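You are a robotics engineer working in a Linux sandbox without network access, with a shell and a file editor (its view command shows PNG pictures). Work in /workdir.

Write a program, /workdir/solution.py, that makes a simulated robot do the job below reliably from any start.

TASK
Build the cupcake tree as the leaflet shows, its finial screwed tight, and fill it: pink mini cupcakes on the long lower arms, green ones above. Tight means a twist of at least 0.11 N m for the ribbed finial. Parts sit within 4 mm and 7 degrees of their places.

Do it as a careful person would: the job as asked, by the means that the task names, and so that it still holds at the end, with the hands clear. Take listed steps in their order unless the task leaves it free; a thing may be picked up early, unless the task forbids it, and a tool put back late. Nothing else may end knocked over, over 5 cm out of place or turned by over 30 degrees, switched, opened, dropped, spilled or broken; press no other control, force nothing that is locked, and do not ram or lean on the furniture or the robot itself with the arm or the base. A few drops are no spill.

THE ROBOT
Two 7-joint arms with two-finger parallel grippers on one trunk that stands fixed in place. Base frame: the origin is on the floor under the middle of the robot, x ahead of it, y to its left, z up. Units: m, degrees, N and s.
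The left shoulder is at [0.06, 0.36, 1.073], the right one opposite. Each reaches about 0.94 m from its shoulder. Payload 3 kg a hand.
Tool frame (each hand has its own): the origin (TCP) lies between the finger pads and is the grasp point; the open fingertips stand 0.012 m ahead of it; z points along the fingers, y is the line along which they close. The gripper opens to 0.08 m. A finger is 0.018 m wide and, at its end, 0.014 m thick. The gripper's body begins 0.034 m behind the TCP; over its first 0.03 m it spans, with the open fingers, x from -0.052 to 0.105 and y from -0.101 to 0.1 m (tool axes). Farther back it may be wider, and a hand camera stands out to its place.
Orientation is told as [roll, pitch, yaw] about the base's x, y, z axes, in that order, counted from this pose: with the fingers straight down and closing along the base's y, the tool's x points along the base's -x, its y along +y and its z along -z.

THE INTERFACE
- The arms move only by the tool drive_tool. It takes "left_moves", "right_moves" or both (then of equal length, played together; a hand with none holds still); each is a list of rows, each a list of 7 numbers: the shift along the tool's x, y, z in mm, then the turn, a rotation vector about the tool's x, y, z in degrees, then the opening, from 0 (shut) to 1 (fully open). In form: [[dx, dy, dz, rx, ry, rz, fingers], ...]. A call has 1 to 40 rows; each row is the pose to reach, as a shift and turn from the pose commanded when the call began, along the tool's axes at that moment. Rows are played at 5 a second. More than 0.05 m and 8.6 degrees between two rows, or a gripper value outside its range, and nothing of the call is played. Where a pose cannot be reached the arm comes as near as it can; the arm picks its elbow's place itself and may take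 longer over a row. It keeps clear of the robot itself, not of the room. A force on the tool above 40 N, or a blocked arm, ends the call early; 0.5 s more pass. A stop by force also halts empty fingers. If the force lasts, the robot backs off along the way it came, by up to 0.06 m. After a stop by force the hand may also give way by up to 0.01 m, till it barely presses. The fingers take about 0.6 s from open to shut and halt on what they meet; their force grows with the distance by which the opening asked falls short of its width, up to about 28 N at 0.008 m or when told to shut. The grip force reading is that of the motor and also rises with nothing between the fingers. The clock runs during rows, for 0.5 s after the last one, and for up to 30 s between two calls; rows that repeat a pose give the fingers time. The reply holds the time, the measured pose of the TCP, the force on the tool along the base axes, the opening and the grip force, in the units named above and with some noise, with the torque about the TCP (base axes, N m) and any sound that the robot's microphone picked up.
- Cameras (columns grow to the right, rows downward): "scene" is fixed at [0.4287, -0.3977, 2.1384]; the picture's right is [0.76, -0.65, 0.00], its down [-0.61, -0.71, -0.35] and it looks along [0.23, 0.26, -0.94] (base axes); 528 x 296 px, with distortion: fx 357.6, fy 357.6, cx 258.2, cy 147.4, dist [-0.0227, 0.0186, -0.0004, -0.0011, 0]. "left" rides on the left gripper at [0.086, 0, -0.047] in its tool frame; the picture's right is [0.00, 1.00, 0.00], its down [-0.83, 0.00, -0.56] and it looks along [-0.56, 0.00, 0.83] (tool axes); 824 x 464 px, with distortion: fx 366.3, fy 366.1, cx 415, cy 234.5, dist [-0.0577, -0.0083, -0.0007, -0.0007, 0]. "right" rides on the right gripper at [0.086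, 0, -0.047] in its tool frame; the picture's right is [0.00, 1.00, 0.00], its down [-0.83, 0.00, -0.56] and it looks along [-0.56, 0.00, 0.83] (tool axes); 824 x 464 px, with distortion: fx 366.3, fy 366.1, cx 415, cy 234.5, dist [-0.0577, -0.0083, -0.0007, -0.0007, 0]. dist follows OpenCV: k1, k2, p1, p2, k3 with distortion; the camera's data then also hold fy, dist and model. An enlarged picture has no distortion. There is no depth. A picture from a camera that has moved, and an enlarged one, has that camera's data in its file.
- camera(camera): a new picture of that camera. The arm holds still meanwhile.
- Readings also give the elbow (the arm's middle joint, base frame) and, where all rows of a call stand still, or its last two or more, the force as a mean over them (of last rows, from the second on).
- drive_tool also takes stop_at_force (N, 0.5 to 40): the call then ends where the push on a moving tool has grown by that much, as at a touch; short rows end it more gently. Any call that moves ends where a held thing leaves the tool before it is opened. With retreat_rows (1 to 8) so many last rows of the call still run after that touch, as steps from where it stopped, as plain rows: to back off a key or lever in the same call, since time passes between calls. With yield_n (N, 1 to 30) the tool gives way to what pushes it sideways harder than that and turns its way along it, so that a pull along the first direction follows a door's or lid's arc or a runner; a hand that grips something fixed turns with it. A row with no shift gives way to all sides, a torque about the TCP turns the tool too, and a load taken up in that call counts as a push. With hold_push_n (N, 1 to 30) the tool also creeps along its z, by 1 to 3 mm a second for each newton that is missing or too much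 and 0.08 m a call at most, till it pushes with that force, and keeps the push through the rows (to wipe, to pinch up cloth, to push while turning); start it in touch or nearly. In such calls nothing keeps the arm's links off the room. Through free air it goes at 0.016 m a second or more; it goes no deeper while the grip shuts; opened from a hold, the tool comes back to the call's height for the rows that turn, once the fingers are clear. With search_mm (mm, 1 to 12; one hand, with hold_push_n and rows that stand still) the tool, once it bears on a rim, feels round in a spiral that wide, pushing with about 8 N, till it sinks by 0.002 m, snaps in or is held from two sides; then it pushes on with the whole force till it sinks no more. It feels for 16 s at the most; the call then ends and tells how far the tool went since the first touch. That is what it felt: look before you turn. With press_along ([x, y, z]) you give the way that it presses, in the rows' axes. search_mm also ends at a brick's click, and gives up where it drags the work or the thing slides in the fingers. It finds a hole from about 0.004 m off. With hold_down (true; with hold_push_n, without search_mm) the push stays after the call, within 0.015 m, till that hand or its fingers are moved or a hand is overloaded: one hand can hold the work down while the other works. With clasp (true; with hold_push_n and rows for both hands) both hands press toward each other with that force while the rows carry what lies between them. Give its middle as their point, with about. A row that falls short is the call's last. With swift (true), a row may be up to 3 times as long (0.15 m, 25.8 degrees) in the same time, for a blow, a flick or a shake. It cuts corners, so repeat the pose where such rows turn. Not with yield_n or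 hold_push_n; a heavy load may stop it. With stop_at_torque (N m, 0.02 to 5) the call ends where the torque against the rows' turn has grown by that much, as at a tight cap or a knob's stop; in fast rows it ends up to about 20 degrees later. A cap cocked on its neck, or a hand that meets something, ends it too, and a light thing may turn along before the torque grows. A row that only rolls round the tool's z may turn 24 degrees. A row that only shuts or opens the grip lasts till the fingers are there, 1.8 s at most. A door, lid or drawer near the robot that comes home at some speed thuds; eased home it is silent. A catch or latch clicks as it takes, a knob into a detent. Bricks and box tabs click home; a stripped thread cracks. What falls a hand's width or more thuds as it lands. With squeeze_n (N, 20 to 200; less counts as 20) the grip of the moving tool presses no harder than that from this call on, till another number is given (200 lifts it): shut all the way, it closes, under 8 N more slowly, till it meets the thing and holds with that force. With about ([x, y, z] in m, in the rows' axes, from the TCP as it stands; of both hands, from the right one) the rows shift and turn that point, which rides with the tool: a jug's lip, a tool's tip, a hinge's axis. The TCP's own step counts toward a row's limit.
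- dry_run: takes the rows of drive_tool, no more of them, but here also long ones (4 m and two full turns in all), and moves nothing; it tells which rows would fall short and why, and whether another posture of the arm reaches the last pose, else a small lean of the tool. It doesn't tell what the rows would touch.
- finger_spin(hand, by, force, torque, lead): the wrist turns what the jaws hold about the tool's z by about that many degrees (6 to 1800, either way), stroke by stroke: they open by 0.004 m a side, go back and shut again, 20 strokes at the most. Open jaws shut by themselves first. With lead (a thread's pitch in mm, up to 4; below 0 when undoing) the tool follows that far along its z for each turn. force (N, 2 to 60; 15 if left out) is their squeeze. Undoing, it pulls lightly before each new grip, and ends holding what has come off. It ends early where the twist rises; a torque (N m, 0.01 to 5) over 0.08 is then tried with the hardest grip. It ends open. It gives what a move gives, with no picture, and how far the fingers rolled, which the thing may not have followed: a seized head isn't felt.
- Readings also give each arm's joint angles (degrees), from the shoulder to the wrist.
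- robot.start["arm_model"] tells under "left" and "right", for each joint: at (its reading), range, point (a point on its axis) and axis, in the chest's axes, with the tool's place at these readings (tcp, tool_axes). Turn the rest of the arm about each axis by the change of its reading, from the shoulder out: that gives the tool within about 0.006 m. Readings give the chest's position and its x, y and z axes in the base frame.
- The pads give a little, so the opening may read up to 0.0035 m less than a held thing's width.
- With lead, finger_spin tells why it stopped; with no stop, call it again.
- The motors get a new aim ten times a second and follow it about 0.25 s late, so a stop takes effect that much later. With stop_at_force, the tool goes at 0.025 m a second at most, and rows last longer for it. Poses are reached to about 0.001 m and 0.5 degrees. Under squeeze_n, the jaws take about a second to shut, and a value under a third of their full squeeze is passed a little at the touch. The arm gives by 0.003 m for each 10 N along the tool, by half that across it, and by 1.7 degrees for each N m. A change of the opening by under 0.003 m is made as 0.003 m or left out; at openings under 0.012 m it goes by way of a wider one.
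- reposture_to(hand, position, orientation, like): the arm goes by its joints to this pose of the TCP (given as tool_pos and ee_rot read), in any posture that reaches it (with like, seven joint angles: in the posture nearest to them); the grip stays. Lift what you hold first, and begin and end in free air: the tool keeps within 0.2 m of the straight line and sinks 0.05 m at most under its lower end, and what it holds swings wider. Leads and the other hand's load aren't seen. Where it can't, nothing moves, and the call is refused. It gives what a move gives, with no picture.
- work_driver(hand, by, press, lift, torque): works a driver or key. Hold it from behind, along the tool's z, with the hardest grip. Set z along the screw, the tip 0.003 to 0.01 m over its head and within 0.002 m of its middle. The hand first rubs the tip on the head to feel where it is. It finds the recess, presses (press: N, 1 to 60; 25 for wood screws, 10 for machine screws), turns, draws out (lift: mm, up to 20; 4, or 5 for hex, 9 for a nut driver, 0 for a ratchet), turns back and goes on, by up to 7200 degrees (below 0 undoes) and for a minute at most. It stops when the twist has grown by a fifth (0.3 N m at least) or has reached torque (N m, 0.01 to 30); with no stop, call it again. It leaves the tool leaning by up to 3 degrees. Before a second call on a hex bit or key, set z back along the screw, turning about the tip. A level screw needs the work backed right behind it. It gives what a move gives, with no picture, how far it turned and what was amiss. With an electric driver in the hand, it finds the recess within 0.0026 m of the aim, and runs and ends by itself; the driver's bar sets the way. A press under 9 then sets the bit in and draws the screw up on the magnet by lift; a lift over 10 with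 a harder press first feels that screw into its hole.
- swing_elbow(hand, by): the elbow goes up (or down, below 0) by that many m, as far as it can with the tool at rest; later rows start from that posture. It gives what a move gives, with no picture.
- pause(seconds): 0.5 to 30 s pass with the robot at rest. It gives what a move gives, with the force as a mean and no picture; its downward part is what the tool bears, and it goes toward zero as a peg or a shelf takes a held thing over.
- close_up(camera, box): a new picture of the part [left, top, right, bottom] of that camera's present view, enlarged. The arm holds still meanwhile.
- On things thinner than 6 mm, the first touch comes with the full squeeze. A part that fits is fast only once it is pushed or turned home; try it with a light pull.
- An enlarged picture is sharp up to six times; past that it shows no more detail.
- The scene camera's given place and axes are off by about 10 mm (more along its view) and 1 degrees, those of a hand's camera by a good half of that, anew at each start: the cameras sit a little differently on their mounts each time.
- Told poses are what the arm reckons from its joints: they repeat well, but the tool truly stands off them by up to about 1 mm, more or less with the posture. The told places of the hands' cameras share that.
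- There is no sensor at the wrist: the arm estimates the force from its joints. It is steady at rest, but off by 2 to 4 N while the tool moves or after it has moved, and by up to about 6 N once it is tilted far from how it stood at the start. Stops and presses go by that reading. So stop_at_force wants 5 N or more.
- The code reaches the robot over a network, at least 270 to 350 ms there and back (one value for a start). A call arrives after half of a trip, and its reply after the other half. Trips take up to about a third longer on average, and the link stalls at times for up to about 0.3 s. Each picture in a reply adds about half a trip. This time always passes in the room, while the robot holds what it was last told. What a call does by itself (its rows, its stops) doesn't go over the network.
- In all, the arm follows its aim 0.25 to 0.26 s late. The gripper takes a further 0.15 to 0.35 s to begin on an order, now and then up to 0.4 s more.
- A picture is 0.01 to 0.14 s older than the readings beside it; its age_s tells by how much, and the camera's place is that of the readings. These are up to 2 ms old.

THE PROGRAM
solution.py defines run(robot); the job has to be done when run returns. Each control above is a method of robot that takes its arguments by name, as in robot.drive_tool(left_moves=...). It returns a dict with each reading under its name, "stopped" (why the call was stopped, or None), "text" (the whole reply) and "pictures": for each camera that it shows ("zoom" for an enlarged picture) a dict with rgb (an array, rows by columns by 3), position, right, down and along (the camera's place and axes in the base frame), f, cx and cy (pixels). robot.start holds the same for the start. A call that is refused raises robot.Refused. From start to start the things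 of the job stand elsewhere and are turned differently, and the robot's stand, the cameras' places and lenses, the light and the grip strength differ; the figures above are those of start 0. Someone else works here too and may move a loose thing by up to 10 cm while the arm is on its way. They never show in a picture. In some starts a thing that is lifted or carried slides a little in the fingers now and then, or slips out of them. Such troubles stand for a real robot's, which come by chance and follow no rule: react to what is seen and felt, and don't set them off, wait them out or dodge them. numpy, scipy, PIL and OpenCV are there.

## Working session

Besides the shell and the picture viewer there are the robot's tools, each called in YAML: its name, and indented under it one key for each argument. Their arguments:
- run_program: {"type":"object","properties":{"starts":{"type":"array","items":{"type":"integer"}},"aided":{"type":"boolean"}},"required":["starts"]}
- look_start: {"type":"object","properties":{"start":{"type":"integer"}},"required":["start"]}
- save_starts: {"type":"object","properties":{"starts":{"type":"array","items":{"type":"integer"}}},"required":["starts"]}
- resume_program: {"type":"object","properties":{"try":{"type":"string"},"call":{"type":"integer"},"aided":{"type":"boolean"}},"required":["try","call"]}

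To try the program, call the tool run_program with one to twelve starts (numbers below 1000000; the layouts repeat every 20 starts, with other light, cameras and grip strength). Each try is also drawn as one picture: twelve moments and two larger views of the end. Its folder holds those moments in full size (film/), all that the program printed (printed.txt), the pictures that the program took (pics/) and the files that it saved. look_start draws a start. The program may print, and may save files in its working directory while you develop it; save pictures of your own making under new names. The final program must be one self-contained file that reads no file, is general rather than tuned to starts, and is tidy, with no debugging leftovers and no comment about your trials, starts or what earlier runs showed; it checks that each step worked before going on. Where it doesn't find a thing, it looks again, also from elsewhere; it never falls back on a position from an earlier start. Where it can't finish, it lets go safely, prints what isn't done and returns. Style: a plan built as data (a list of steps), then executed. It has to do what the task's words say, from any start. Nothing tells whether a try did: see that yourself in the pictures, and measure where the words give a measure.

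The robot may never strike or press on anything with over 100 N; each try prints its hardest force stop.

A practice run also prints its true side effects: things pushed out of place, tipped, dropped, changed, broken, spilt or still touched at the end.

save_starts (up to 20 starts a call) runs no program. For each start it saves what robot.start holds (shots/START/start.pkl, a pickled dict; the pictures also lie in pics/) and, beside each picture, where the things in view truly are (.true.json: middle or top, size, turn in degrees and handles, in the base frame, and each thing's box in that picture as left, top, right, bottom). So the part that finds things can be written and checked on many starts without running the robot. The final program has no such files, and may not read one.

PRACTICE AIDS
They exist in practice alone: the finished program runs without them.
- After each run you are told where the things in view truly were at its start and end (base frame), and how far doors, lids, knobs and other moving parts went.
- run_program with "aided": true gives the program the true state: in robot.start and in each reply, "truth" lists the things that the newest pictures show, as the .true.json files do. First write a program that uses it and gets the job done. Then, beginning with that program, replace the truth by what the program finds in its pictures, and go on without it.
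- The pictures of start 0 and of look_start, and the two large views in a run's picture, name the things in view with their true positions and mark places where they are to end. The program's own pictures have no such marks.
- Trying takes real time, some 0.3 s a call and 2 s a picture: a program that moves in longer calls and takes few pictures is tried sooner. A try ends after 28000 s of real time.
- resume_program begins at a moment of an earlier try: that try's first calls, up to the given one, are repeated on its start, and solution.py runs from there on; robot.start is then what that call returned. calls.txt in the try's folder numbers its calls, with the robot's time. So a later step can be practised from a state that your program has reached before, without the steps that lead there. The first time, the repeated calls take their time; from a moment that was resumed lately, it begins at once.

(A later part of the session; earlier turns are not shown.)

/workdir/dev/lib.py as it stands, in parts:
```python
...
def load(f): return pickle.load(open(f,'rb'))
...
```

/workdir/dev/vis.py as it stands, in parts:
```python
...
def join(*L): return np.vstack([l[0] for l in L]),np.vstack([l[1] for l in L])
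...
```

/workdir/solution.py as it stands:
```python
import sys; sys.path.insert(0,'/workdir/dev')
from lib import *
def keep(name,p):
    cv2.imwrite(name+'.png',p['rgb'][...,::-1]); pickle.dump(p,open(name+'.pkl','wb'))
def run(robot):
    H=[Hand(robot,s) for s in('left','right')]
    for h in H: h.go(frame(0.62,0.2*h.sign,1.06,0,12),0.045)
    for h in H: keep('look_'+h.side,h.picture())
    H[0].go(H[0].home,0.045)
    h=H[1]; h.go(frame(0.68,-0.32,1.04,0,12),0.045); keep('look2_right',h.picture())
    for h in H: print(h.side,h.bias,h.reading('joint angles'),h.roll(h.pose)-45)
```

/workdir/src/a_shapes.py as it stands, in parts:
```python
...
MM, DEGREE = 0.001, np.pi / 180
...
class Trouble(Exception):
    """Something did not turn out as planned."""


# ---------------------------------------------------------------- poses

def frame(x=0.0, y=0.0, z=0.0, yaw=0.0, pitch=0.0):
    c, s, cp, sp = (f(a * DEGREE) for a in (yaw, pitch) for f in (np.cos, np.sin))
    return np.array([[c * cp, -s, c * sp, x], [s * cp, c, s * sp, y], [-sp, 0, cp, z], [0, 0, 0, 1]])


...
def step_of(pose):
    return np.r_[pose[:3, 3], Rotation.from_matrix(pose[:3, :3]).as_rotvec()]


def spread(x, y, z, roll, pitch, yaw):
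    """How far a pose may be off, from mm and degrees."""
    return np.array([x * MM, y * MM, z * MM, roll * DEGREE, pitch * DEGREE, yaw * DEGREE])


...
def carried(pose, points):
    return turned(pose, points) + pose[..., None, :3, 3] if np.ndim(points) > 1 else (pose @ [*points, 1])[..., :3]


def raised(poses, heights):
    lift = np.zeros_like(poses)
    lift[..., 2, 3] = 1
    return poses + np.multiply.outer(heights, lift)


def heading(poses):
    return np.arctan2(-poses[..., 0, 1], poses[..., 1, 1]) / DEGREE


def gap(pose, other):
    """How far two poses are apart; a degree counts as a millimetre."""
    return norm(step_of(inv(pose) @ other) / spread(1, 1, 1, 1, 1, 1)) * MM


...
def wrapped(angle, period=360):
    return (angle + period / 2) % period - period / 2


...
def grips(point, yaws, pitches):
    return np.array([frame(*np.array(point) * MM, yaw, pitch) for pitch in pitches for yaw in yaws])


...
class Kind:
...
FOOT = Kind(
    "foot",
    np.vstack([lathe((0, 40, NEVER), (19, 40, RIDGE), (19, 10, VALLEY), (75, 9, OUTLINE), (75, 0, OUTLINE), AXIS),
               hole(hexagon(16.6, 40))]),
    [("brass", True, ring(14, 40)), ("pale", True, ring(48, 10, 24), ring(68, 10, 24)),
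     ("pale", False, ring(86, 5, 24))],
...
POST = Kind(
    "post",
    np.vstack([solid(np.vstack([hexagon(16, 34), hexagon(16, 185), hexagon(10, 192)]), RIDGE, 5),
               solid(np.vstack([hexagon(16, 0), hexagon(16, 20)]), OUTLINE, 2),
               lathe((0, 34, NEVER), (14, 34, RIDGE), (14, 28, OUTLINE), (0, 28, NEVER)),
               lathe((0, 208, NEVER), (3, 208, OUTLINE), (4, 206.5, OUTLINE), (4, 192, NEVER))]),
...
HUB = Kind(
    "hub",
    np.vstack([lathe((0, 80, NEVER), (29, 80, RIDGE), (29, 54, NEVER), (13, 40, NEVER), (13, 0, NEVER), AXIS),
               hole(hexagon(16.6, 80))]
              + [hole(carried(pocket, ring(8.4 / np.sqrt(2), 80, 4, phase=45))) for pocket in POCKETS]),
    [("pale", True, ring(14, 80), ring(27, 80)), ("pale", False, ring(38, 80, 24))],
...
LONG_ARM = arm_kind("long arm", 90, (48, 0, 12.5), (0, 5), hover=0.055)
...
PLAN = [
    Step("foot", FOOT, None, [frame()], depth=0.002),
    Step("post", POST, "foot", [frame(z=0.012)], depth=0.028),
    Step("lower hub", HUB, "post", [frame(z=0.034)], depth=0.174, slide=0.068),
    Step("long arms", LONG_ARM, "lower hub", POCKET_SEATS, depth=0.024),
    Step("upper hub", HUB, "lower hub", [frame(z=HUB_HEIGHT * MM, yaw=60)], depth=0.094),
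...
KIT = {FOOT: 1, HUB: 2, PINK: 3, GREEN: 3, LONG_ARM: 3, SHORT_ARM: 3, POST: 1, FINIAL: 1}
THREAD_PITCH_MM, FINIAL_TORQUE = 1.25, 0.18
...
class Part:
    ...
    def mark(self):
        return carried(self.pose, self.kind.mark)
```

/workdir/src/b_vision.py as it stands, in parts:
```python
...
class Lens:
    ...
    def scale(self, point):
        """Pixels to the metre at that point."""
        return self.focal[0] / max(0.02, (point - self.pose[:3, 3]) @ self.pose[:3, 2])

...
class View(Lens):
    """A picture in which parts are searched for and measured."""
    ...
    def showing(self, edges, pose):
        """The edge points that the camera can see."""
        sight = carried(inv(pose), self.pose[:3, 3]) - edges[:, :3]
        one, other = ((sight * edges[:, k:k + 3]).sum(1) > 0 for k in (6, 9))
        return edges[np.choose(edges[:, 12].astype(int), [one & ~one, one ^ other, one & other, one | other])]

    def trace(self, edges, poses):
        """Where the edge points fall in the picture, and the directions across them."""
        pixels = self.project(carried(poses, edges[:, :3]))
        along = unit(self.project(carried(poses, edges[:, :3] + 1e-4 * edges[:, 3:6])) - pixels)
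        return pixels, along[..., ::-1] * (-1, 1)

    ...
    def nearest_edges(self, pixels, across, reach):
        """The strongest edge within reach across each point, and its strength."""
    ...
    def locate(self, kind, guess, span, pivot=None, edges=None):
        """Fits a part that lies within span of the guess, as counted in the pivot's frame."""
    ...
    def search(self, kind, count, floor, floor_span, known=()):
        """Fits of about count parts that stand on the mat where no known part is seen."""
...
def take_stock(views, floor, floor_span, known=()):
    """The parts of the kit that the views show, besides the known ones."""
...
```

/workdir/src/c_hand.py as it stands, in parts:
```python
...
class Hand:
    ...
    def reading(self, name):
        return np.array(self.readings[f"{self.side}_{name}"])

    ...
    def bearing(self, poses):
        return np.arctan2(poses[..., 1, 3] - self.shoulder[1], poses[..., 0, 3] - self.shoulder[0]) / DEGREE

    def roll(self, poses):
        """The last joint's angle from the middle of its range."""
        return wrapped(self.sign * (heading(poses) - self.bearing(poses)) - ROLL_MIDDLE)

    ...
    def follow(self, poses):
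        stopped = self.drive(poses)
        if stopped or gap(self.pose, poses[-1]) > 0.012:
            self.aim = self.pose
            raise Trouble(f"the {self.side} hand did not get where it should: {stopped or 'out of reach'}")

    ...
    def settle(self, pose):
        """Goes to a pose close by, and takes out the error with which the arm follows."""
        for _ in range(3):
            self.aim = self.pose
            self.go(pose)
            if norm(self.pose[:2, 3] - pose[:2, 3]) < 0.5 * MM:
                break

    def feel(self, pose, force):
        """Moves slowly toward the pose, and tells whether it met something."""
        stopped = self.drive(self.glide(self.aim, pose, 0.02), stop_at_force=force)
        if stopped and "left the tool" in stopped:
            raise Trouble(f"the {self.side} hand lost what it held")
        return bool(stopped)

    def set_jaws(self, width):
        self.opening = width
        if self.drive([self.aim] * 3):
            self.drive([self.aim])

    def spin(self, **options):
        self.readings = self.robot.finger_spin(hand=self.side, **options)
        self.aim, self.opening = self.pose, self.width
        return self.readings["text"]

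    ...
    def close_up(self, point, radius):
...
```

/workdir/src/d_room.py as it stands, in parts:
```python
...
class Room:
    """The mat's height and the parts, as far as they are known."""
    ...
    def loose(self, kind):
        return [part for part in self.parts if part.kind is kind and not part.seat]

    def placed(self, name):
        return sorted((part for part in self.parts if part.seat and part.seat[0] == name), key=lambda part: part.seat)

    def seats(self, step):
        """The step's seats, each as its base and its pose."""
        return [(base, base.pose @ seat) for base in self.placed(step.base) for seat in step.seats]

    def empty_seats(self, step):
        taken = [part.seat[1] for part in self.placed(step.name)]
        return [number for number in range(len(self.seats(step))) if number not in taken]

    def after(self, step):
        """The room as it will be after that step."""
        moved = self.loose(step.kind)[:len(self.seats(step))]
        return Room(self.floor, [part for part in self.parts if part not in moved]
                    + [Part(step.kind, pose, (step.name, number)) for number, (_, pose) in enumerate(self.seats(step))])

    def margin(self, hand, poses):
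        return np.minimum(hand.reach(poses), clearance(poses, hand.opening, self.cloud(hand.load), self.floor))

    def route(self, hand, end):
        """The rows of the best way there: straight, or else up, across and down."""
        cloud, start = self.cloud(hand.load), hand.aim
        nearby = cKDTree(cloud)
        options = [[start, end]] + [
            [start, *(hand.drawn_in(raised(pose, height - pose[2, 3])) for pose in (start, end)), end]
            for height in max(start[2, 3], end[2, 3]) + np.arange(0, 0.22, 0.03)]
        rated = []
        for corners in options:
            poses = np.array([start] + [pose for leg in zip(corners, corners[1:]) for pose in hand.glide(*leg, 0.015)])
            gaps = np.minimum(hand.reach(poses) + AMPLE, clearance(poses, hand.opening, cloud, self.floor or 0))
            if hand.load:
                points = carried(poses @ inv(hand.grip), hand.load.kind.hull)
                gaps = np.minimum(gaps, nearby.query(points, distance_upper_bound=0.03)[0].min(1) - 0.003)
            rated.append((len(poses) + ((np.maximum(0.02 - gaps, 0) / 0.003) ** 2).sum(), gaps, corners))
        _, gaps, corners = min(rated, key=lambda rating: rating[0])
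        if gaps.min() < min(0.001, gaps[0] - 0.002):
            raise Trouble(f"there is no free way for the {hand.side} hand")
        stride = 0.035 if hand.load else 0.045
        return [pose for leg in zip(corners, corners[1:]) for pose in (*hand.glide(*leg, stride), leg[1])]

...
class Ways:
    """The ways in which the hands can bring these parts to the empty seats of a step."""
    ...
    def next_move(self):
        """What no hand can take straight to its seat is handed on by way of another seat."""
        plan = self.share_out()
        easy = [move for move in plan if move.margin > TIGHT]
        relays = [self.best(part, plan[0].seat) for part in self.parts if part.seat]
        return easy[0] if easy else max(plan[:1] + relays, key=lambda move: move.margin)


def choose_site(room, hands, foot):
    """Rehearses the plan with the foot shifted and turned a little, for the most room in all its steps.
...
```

```bash
cd /workdir; cat > src/e_job.py <<'E'
# ---------------------------------------------------------------- the job

LOOKOUTS = [(0.66, 0.22, 1.05), (0.7, 0.34, 1.05), (0.72, 0.15, 1.06), (0.56, 0.3, 1.08)]  # x, |y|, z
LOOKOUT_PITCH = 12
TABLE_HEIGHT, TABLE_SPAN = 0.78, 0.15  # where the mat is looked for
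# The hand's yaw and pitch, and where it has the target: ahead, aside and below
CALIBRATION_VIEWS = [(0, 0, 0.04, 0, 0.16), (0, 18, 0, 0, 0.09), (55, 0, 0.02, 0.04, 0.1), (0, -12, 0.03, -0.04, 0.09),
                     (-60, -8, -0.02, 0, 0.07), (-115, 8, 0.02, 0, 0.08), (-170, 0, -0.03, 0, 0.12)]
PART_SPAN = spread(7, 7, 1, 1, 1, 8)
GRIP_SPAN = spread(5, 0.5, 5, 0.5, 6, 0.5)
# Where a part is tried next if it does not go in: mm, mm and degrees from its seat
TRIES = [(0, 0, 0), (0, 0, 0), (1.4, 0, 3), (-1.4, 0, -3), (0, 1.4, -3), (0, -1.4, 3), (2, 2, 0), (-2, -2, 0),
         (2, -2, 0), (-2, 2, 0)]
SEAT_TOLERANCE = 0.0025
SETBACKS_ALLOWED = 12


class Job:
    def __init__(self, robot):
        self.hands = [Hand(robot, side) for side in ("left", "right")]
        self.room = Room()
        self.setbacks = 0

    # -- moving

    def travel(self, hand, pose):
        if gap(hand.aim, pose) > MM:
            hand.follow(self.room.route(hand, pose))

    def make_way(self, hand):
        for other in self.hands:
            if other is not hand:
                self.travel(other, other.home)

    # -- looking

    def survey(self, floor_span=MM):
        """Looks from one place after another until the whole kit is accounted for."""
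        for x, y, z in LOOKOUTS:
            views = []
            for hand in sorted(self.hands, key=lambda hand: hand.sign * hand.aim[1, 3]):
                hand.opening = FULL_OPENING
                self.travel(hand, frame(x, y * hand.sign, z, pitch=LOOKOUT_PITCH))
                views.append(hand.view())
            if self.room.floor is None:
                hubs = [fit for view in views for fit in view.search(HUB, 2, TABLE_HEIGHT, TABLE_SPAN) if fit.edges > 0.7]
                if not hubs:
                    continue
                self.room.floor = np.median([fit.pose[2, 3] for fit in hubs])
            self.room.parts += take_stock(views, self.room.floor, floor_span, self.room.parts)
            if len(self.room.parts) == sum(KIT.values()):
                break

    def calibrate(self, hand, target):
        """Finds how the hand's camera sits, from views of one part. Gives the mat's height as it saw it."""
        self.make_way(hand)
        sightings, misfit = [], np.inf
        for yaw, pitch, ahead, aside, height in CALIBRATION_VIEWS:
            pose = frame(*target.mark, yaw * hand.sign, pitch) @ frame(-ahead, -aside, height)
            if self.room.margin(hand, pose[None])[0] < 0.01:
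                continue
            self.travel(hand, pose)
            slack = 14 if len(sightings) < 3 else 7
            view = hand.close_up(target.mark, target.kind.size + slack * MM)
            fit = view.locate(target.kind, target.pose, spread(slack, slack, slack, 1.5, 1.5, 6))
            if fit.good:
                sightings.append((view.told, inv(view.pose) @ fit.pose))
                hand.fix, target.pose, misfit = adjust_camera(sightings, target)
        if len(sightings) < 5 or misfit > 0.5 * MM:
            raise Trouble(f"the {hand.side} camera's views of a {target.kind.name} do not agree")
        return target.mark[2] - target.kind.mark[2] - target.kind.rest

    def measure(self, hand, part, yaw=None, span=PART_SPAN):
        """Refines a part's pose: from where the hand is, or else from the side that the yaw gives."""
        viewpoints = self.room.viewpoints(hand, part, heading(hand.aim) if yaw is None else yaw)
        for pose in ([hand.aim] if yaw is None else []) + viewpoints[:2]:
            self.travel(hand, pose)
            for _ in range(2):
                fit = hand.close_up(part.mark, part.kind.size + span[0] / 2).locate(part.kind, part.pose, span)
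                if not fit.good:
                    break
                before, part.pose = part.mark, fit.pose
                if norm(part.mark - before) < 0.7 * span[0]:
                    return
        raise Missing(part)

    def measure_grip(self, hand):
        """Finds how the load sits between the jaws."""
        kind = hand.load.kind
        view = hand.close_up(carried(hand.pose @ inv(hand.grip), kind.mark), kind.size + GRIP_SPAN[0])
        pose = view.told @ inv(CAMERA)
        edges = kind.edges.copy()
        fit = view.locate(kind, pose @ inv(hand.grip), GRIP_SPAN, pivot=pose, edges=edges)
        if not fit.good:
            raise Trouble(f"the {kind.name} does not sit in the {hand.side} hand as it should")
        hand.grip = inv(fit.pose) @ pose

    # -- handling

    def pick(self, hand, part, grip, lift):
        kind = part.kind
        hand.opening = kind.opening
        for _ in range(3):
            self.travel(hand, raised(part.pose @ grip, kind.hover))
            self.measure(hand, part)
            if gap(hand.aim, raised(part.pose @ grip, kind.hover)) < 0.008:
                break
        else:
            raise Trouble(f"the {kind.name} cannot be seen well enough to grip it")
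        hand.settle(raised(part.pose @ grip, kind.hover - 0.015))
        if hand.feel(part.pose @ grip, force=8):
            raise Trouble(f"the {hand.side} hand met something over the {kind.name}")
        hand.set_jaws(kind.width if kind.soft else 0.0)
        if abs(hand.width - kind.width) > 0.003:
            raise Trouble(f"the {hand.side} hand did not get hold of the {kind.name}")
        hand.load, hand.grip, part.seat = part, inv(part.pose) @ hand.pose, None
        hand.go(raised(hand.aim, lift), stride=0.012)

    def release(self, hand, pose, seat):
        part, hand.load = hand.load, None
        part.pose, part.seat = pose, seat
        hand.set_jaws(part.kind.opening)
        hand.go(raised(hand.aim, part.kind.hover))

    def insert(self, hand, step, seat):
        """Lowers the load until its seat is felt. Where it catches, it is lifted and tried a little aside."""
        def holding(pose, height):
            return pose @ frame(z=height) @ hand.grip

        def left_to_go():
            return (inv(seat) @ hand.pose @ inv(hand.grip))[2, 3] - step.slide

        for x, y, yaw in TRIES:
            self.measure_grip(hand)
            aim = seat @ frame(x * MM, y * MM, 0, yaw)
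            hand.settle(holding(aim, step.depth + 0.004))
            if step.screw or step.kind.soft or step.slide:
                end = step.depth - 0.004 if step.screw else step.slide
            else:
                end = -0.003
            for force in (6, 9, 12):
                before = left_to_go()
                touched = hand.feel(hand.aim @ inv(hand.grip) @ frame(z=end - step.slide - before) @ hand.grip, force)
                if step.screw or left_to_go() < SEAT_TOLERANCE:
                    return
                if step.kind.soft or left_to_go() > min(before - MM, step.depth - step.slide - 0.002):
                    break
            hand.go(holding(aim, step.approach))
        raise Trouble(f"the {step.kind.name} does not go in")

    def screw(self, hand):
        for _ in range(5):
            report = hand.spin(by=1800, force=20, torque=FINIAL_TORQUE, lead=THREAD_PITCH_MM)
            print(report)
            if "twist" in report:
                return
        raise Trouble("the finial does not get tight")

    # -- steps

    def prepare(self):
        self.room = Room()
        self.survey(floor_span=0.01)
        floors = []
        for hand in self.hands:
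            targets = self.room.loose(HUB) + self.room.loose(LONG_ARM)
            if not targets:
                raise Trouble("the kit is not to be seen")
            x, y, z = LOOKOUTS[0]
            floors.append(self.calibrate(hand, min(targets, key=lambda part: norm(part.mark - (x, y * hand.sign, z)))))
        self.room = Room(np.mean(floors))
        self.survey()

    def place_foot(self, step):
        foot, = self.room.loose(FOOT)
        hand = min(self.hands, key=lambda hand: norm(hand.shoulder - foot.mark))
        self.make_way(hand)
        self.measure(hand, foot, hand.bearing(foot.pose), spread(7, 7, 1, 0.3, 0.3, 30))
        foot.pose, site = choose_site(self.room, self.hands, foot)
        hand.opening = FOOT.opening
        margins = np.min([self.room.margin(hand, raised(pose @ FOOT.grips, height))
                          for pose in (foot.pose, site) for height in (0, FOOT.hover)], axis=0)
        grip = FOOT.grips[np.argmax(np.minimum(margins, 0.03) - 2e-5 * abs(heading(site @ FOOT.grips) - hand.bearing(site)))]
        self.pick(hand, foot, grip, lift=0.015)
        hand.go(raised(site @ hand.grip, 0.015), stride=0.012)
        hand.go(site @ hand.grip, stride=0.005)
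        self.release(hand, site, (step.name, 0))
        self.measure(hand, foot)

    def place_next(self, step):
        kind = step.kind
        parts = self.room.loose(kind) + (self.room.placed(step.name) if kind.soft else [])
        _, hand, part, number, turn, grip = move = Ways(self.room, self.hands, step, parts).next_move()
        if move.margin < 0:
            raise Trouble(f"no hand has room to place a {kind.name}")
        part.pose = part.pose @ turn
        self.make_way(hand)
        base, seat = self.room.seats(step)[number]
        hand.opening = kind.opening
        self.measure(hand, base, heading(seat @ grip))
        _, seat = self.room.seats(step)[number]
        self.pick(hand, part, grip, kind.hover)
        self.travel(hand, seat @ frame(z=step.approach) @ hand.grip)
        self.insert(hand, step, seat)
        if step.screw:
            self.screw(hand)
        self.release(hand, seat, (step.name, number))
        self.measure(hand, part)

    def to_do(self, step):
        return len(self.room.empty_seats(step)) if step.base else 1 - len(self.room.placed(step.name))

    def carry_out(self, step):
        while self.to_do(step):
            if len(self.room.loose(step.kind)) < self.to_do(step):
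                self.survey()
            if len(self.room.loose(step.kind)) < self.to_do(step):
                raise Trouble(f"a {step.kind.name} is not to be found")
            (self.place_next if step.base else self.place_foot)(step)

    def finish(self):
        for hand in self.hands:
            self.travel(hand, hand.home)


def run(robot):
    job = Job(robot)
    job.prepare()
    for step in PLAN:
        job.carry_out(step)
    job.finish()
E
python3 - <<'E'
s=open('/workdir/src/a_shapes.py').read()
s=s.replace('''    """Something did not turn out as planned."""
''','''    """Something did not turn out as planned."""


class Missing(Trouble):
    def __init__(self, part):
        super().__init__(f"a {part.kind.name} is not where it should be")
        self.part = part
''')
open('/workdir/src/a_shapes.py','w').write(s)
s=open('/workdir/src/d_room.py').read()
s=s.replace("        nearby = cKDTree(cloud)\n","        nearby = cKDTree(cloud) if hand.load else None\n")
open('/workdir/src/d_room.py','w').write(s)
E
cat > dev/harness.py <<'E'
"""dev tail: logs fits, keeps pictures and job states. Appended to the source by dev/build.py"""
import pickle as _pk, os as _os, time as _time, traceback as _tb
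np.set_printoptions(precision=2,suppress=True,linewidth=200)
_KINDS={k.name:k for k in KIT}
Kind.__reduce__=lambda k:(_kind,(k.name,))
def _kind(n): return _KINDS[n]
class _P(_pk.Pickler):
    def persistent_id(s,o):
        if isinstance(o,Kind): return ('kind',o.name)
        if isinstance(o,_Robot): return ('robot',)
        if isinstance(o,type) and o in(Hand,Room,Part,Job): return ('class',o.__name__)
class _U(_pk.Unpickler):
    def persistent_load(s,p): return _KINDS[p[1]] if p[0]=='kind' else _R if p[0]=='robot' else globals()[p[1]]
_R=None; _N=[0]
TRUE={'foot':('cupcake tree foot',(0,0,.02)),'post':('six-sided post',(0,0,.104)),'hub':('arm hub',(0,0,.04)),'long arm':('long cup arm',(.055,0,-.0017)),'short arm':('short cup arm',(.035,0,-.0017)),
 'pink cupcake':('pink mini cupcake',(0,0,.0243)),'green cupcake':('green mini cupcake',(0,0,.0243)),'finial':('finial',(0,0,.018))}
class _Robot:
    def __init__(s,r,n=0): s.r=r; s.start=r.start; s.Refused=r.Refused; s.n=n; s.truth=[]; s.pic=None; s.t=0; s.lastread=n
    def __getattr__(s,name):
        def f(**k):
            r=getattr(s.r,name)(**k); s.n+=1
            if isinstance(r.get('truth'),list): s.truth=r['truth']
            if r.get('pictures'): s.pic=list(r['pictures'].values())[0]
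            if 'left_tool_pos' in r: s.t=r['time_s']; s.lastread=s.n
            if r['stopped'] or name=='finger_spin':
                h='left' if 'left_moves' in k or k.get('hand')=='left' else 'right'
                print('  #%d %s F'%(s.n,name),r[h+'_force'],'w',r[h+'_gripper_width'],' | '.join(l for l in r['text'].split('\n') if not l.startswith(('left','right','chest','time_s','truth')))[:300 if name=='finger_spin' else 110])
            elif 'sound' in r['text'] or 'hear' in r['text']: print('  #%d'%s.n,[l for l in r['text'].split('\n') if 'sound' in l or 'hear' in l])
            return r
        return f
def _err(kind,pose):
    name,c=TRUE[kind.name]; c=carried(pose,np.array(c)); T=[t for t in _R.truth if name in t['name']]
    if not T: return ''
    t=min(T,key=lambda t:norm(c-t['centre']))
    return 'err %s yaw %.1f (true tilt %s)'%((c-t['centre'])*1000,wrapped(heading(pose)-t['yaw']-(30 if kind is POST else 0)+(30 if kind is POST else 0),60 if kind in(FOOT,POST) else kind.symmetry),t['tilt'])
_locate=View.locate; _search=View.search; _quiet=[0]
def _s(s,*a,**k):
    _quiet[0]+=1
    try: return _search(s,*a,**k)
    finally: _quiet[0]-=1
def _l(s,kind,guess,span,pivot=None,edges=None):
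    f=_locate(s,kind,guess,span,pivot,edges)
    if not _quiet[0]:
        name='%03d_%s'%(_R.n,kind.name.split()[0]); d=inv(pivot if pivot is not None else guess@frame(*kind.mark)); d=step_of(d@f.pose@inv(guess)@inv(d))/spread(1,1,1,1,1,1)
        print('  #%d %s%s e%.2f c%.2f moved'%(_R.n,kind.name,' held' if pivot is not None else '',f.edges,f.colours),d.round(1),_err(kind,f.pose),'' if f.good else 'BAD')
        im=np.clip(s.image,0,255).astype(np.uint8); e=kind.edges[kind.edges[:,2]>=kind.sunk-1e-6] if edges is None else edges
        e=s.showing(e,f.pose); px,ac=s.trace(e,f.pose)
        if len(px):
            t,ok=s.nearest_edges(px,ac,3); tol=max(1.0,0.25*MM*s.scale(carried(f.pose,kind.mark)))
            for p,q,o in zip(px,t,ok):
                if abs(p).max()<2000: cv2.circle(im,(int(p[0]*16),int(p[1]*16)),20,(0,255,0) if o>.3 and norm(p-q)<tol else (255,0,0),-1,cv2.LINE_AA,4)
        cv2.imwrite(name+'.jpg',im[...,::-1])
        _pk.dump(dict(pic=_R.pic,fix=inv(s.told)@s.pose,white=s.white,kind=kind.name,guess=guess,span=span,pivot=pivot,truth=_R.truth,fit=f.pose),open(name+'.pkl','wb'))
    return f
View.locate=_l; View.search=_s
_vinit=View.__init__
def _vi(s,p,fix,white): _vinit(s,p,fix,white); s.white=white
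View.__init__=_vi
def _wrap(cls,name,before=None,after=None):
    f=getattr(cls,name)
    def g(s,*a,**k):
        if before: before(s,*a,**k)
        r=f(s,*a,**k)
        if after: after(s,r,*a,**k)
        return r
    setattr(cls,name,g)
def _state(job,step):
    print('== %s call %d t %.0f'%(step.name,_R.lastread,_R.t),flush=True)
    _P(open('state%d.pk'%_R.lastread,'wb')).dump(job)
_wrap(Job,'place_next',_state); _wrap(Job,'place_foot',_state)
def _stock(job,r,*a,**k):
    print('  survey floor %.4f'%(job.room.floor or 0),len(job.room.parts),[(p.kind.name[:3],*(p.pose[:3,3]*1000).round().astype(int).tolist(),round(heading(p.pose))) for p in job.room.parts if not p.seat])
_wrap(Job,'survey',None,_stock)
_wrap(Job,'calibrate',None,lambda j,r,h,t:print('  fix',h.side,step_of(h.fix)/spread(1,1,1,1,1,1),'target',t.mark*1000,'floor %.4f'%r))
_wrap(Job,'pick',lambda j,h,p,g,*a,**k:print('  pick',h.side,p.kind.name,p.pose[:3,3]*1000,'yaw %.0f lean %.0f'%(heading(p.pose@g),-np.degrees(np.arcsin(g[2,0])))),lambda j,r,h,*a,**k:print('  holds w %.4f f %s'%(h.width,h.reading('gripper_force')),'J',h.reading('joint angles').round()))
_wrap(Hand,'feel',None,lambda h,r,pose,force:print('  #%d feel %d N'%(_R.n,force),r,'off',(h.pose[:3,3]-pose[:3,3])*1000,'F',h.reading('force'),'J7 %.0f model %.0f'%(h.reading('joint angles')[6],h.roll(h.pose)-45)))
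_adj=adjust_camera
def adjust_camera(s,p):
    r=_adj(s,p); print('     misfit %.2f'%(r[2]*1000),step_of(r[0])/spread(1,1,1,1,1,1)); return r
_run=run; _Job=Job
def run(robot):
    global _R,Job
    _R=_Robot(robot,RESUME[1] if RESUME else 0)
    if RESUME:
        job=_U(open('/workdir/runs/%s/state%d.pk'%RESUME,'rb')).load(); _Job.prepare=lambda s:None
        _Job.__init__=lambda s,r:s.__dict__.update(job.__dict__)
    if STOP: del PLAN[STOP:]
    try: _run(_R)
    except Exception: print(_tb.format_exc()[-900:])
    print('calls',_R.n,'time',_R.t)
E
cat > dev/build.py <<'E'
import sys,glob
src=''.join(open(f).read() for f in sorted(glob.glob('/workdir/src/?_*.py')))
a=sys.argv[1:]
if a and a[0]=='final': open('/workdir/solution.py','w').write(src); print(len(src.split('\n')),'lines'); sys.exit()
res=(a[0],int(a[1])) if len(a)>1 else None
open('/workdir/solution.py','w').write(src+'\n\nRESUME=%r; STOP=%r\n'%(res,None)+open('/workdir/dev/harness.py').read())
E
python3 dev/build.py; python3 -c "import solution"
```

```text
(no output)
```

run_program:
  starts: [2]
  aided: true

```text
start 2: the program ran to its end; ended at 876 s after 364 calls; force stops 0; side effects: none; picture: runs/013_start2/film.png
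truly, at the start (base frame, m): cupcake tree foot middle [0.795, -0.05, 0.77], turned -60.0 degrees; six-sided post middle [0.855, -0.21, 0.858], turned -90.0 degrees; arm hub middle [0.655, -0.19, 0.79], turned -90.0 degrees; long cup arm middle [0.71, 0.322, 0.778], turned 0.0 degrees; pink mini cupcake middle [0.655, -0.272, 0.774], turned -90.0 degrees; long cup arm middle [0.71, 0.214, 0.778], turned 0.0 degrees; pink mini cupcake middle [0.655, -0.347, 0.774], turned -90.0 degrees; long cup arm middle [0.71, 0.106, 0.778], turned 0.0 degrees; pink mini cupcake middle [0.655, -0.422, 0.774], turned -90.0 degrees; arm hub middle [0.743, -0.19, 0.79], turned -90.0 degrees; short cup arm middle [0.69, 0.268, 0.778], turned 0.0 degrees; green mini cupcake middle [0.73, -0.272, 0.774], turned -90.0 degrees; short cup arm middle [0.69, 0.16, 0.778], turned 0.0 degrees; green mini cupcake middle [0.73, -0.347, 0.774], turned -90.0 degrees; short cup arm middle [0.69, 0.052, 0.778], turned 0.0 degrees; green mini cupcake middle [0.73, -0.422, 0.774], turned -90.0 degrees
truly, at the end (base frame, m): cupcake tree foot middle [0.751, -0.05, 0.77], turned -44.0 degrees; six-sided post middle [0.751, -0.05, 0.866], turned -104.0 degrees; arm hub middle [0.751, -0.05, 0.836], turned -44.0 degrees; long cup arm middle [0.769, 0.023, 0.873], turned 76.0 degrees; pink mini cupcake middle [0.832, -0.128, 0.91], turned -81.0 degrees; long cup arm middle [0.678, -0.071, 0.873], turned -164.0 degrees; pink mini cupcake middle [0.642, -0.082, 0.911], turned -64.0 degrees; long cup arm middle [0.805, -0.103, 0.873], turned -44.0 degrees; pink mini cupcake middle [0.777, 0.058, 0.911], turned -155.0 degrees; arm hub middle [0.751, -0.05, 0.916], turned -104.0 degrees; short cup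 arm middle [0.711, -0.011, 0.954], turned 136.0 degrees; green mini cupcake middle [0.7, 0.001, 0.991], turned -69.0 degrees; short cup arm middle [0.737, -0.104, 0.954], turned -104.0 degrees; green mini cupcake middle [0.821, -0.029, 0.991], turned -69.0 degrees; short cup arm middle [0.805, -0.035, 0.954], turned 16.0 degrees; green mini cupcake middle [0.734, -0.119, 0.991], turned -65.0 degrees
ke e0.65 c1.00 moved [ 1.7  0.1 -0.2 -0.1 -0.2  0.2] err [0.11 0.25 1.31] yaw -0.3 (true tilt 0) 
  #316 feel 8 N False off [ 0.33 -0.56  0.48] F [-1.1 -0.9  0.2] J7 -155 model -179
  #317 drive_tool F [-1.1, -1.5, 0.2] w 0.0398 stopped in row 3 (right hand): the held thing left the tool; the commanded pose is now the measured one
  holds w 0.0398 f 1.7 J [ -20.   38.   20.  109.  -31.   22. -157.]
  #321 green cupcake held e0.43 c0.90 moved [ 3.9  0.4 -2.7  0.   0.9  0. ] err [-2.51 -0.69 -2.48] yaw -0.7 (true tilt 1) 
  #323 feel 6 N False off [ 0.24  0.37 -0.11] F [-2.7 -1.1  1.3] J7 -169 model -178
  #326 green cupcake e0.59 c1.00 moved [ 0.5  0.2  1.1 -0.  -0.4  0.7] err [-0.6   0.27  0.62] yaw 1.0 (true tilt 1) 
== green cupcakes call 325 t 809
  #328 short arm e0.81 c1.00 moved [ 1.5 -1.1  0.1  0.2  0.2 -0.9] err [-0.96  0.39 -0.02] yaw -0.6 (true tilt 1) 
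  pick right green cupcake [ 731.1  -273.88  749.58] yaw 54 lean 0
  #330 green cupcake e0.61 c1.00 moved [2.6 0.5 0.9 0.7 0.1 0.2] err [-0.41  0.31  0.79] yaw -1.0 (true tilt 0) 
  #334 feel 8 N False off [-0.55  0.78  0.71] F [-3.  -0.4  0.3] J7 -42 model -46
  holds w 0.0413 f 1.8 J [  2.  40.   6.  96.  -6.  44. -43.]
  #338 green cupcake held e0.43 c0.81 moved [-2.3  0.3  1.8  0.1 -3.8  0. ] err [-0.49 -2.23  1.49] yaw -0.9 (true tilt 1) 
  #342 feel 6 N False off [ 0.4   0.48 -0.09] F [-3.4 -1.1  2.7] J7 -39 model -46
  #345 green cupcake e0.53 c1.00 moved [ 0.5 -1.6  0.7 -0.7 -0.3  0.2] err [-0.34  0.8   0.6 ] yaw -0.4 (true tilt 1) 
== green cupcakes call 344 t 842
  #347 short arm e0.85 c1.00 moved [-0.5 -1.4 -0.1 -0.1  0.4 -1.7] err [ 0.24 -0.07  0.02] yaw -0.1 (true tilt 1) 
  pick right green cupcake [ 727.97 -422.16  751.4 ] yaw 37 lean 0
  #349 green cupcake e0.61 c1.00 moved [-0.6  0.8 -0.1 -0.2 -0.4 -2.3] err [-1.04 -0.15  1.59] yaw -0.2 (true tilt 0) 
  #353 feel 8 N False off [ 0.38 -0.06  0.61] F [-2.1 -1.5 -0.3] J7 -38 model -40
  #354 drive_tool F [-2.0, -1.4, -0.5] w 0.0386 stopped in row 3 (right hand): the held thing left the tool; the commanded pose is now the measured one
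  holds w 0.0410 f 0.9 J [ -7.  40.   2.  98.  -2.  43. -38.]
  #358 green cupcake held e0.45 c0.84 moved [-0.9  0.   0.4 -0.  -4.1 -0. ] err [-1.52 -0.65  1.74] yaw -0.3 (true tilt 2) 
  #360 feel 6 N False off [-0.15 -0.02  1.24] F [-4.2 -0.4  2.5] J7 -36 model -41
  #363 green cupcake e0.56 c1.00 moved [-0.7  0.3  0.9 -0.1 -0.3  0.5] err [-0.07  0.2   0.86] yaw 1.4 (true tilt 1) 
calls 364 time 876.0
```

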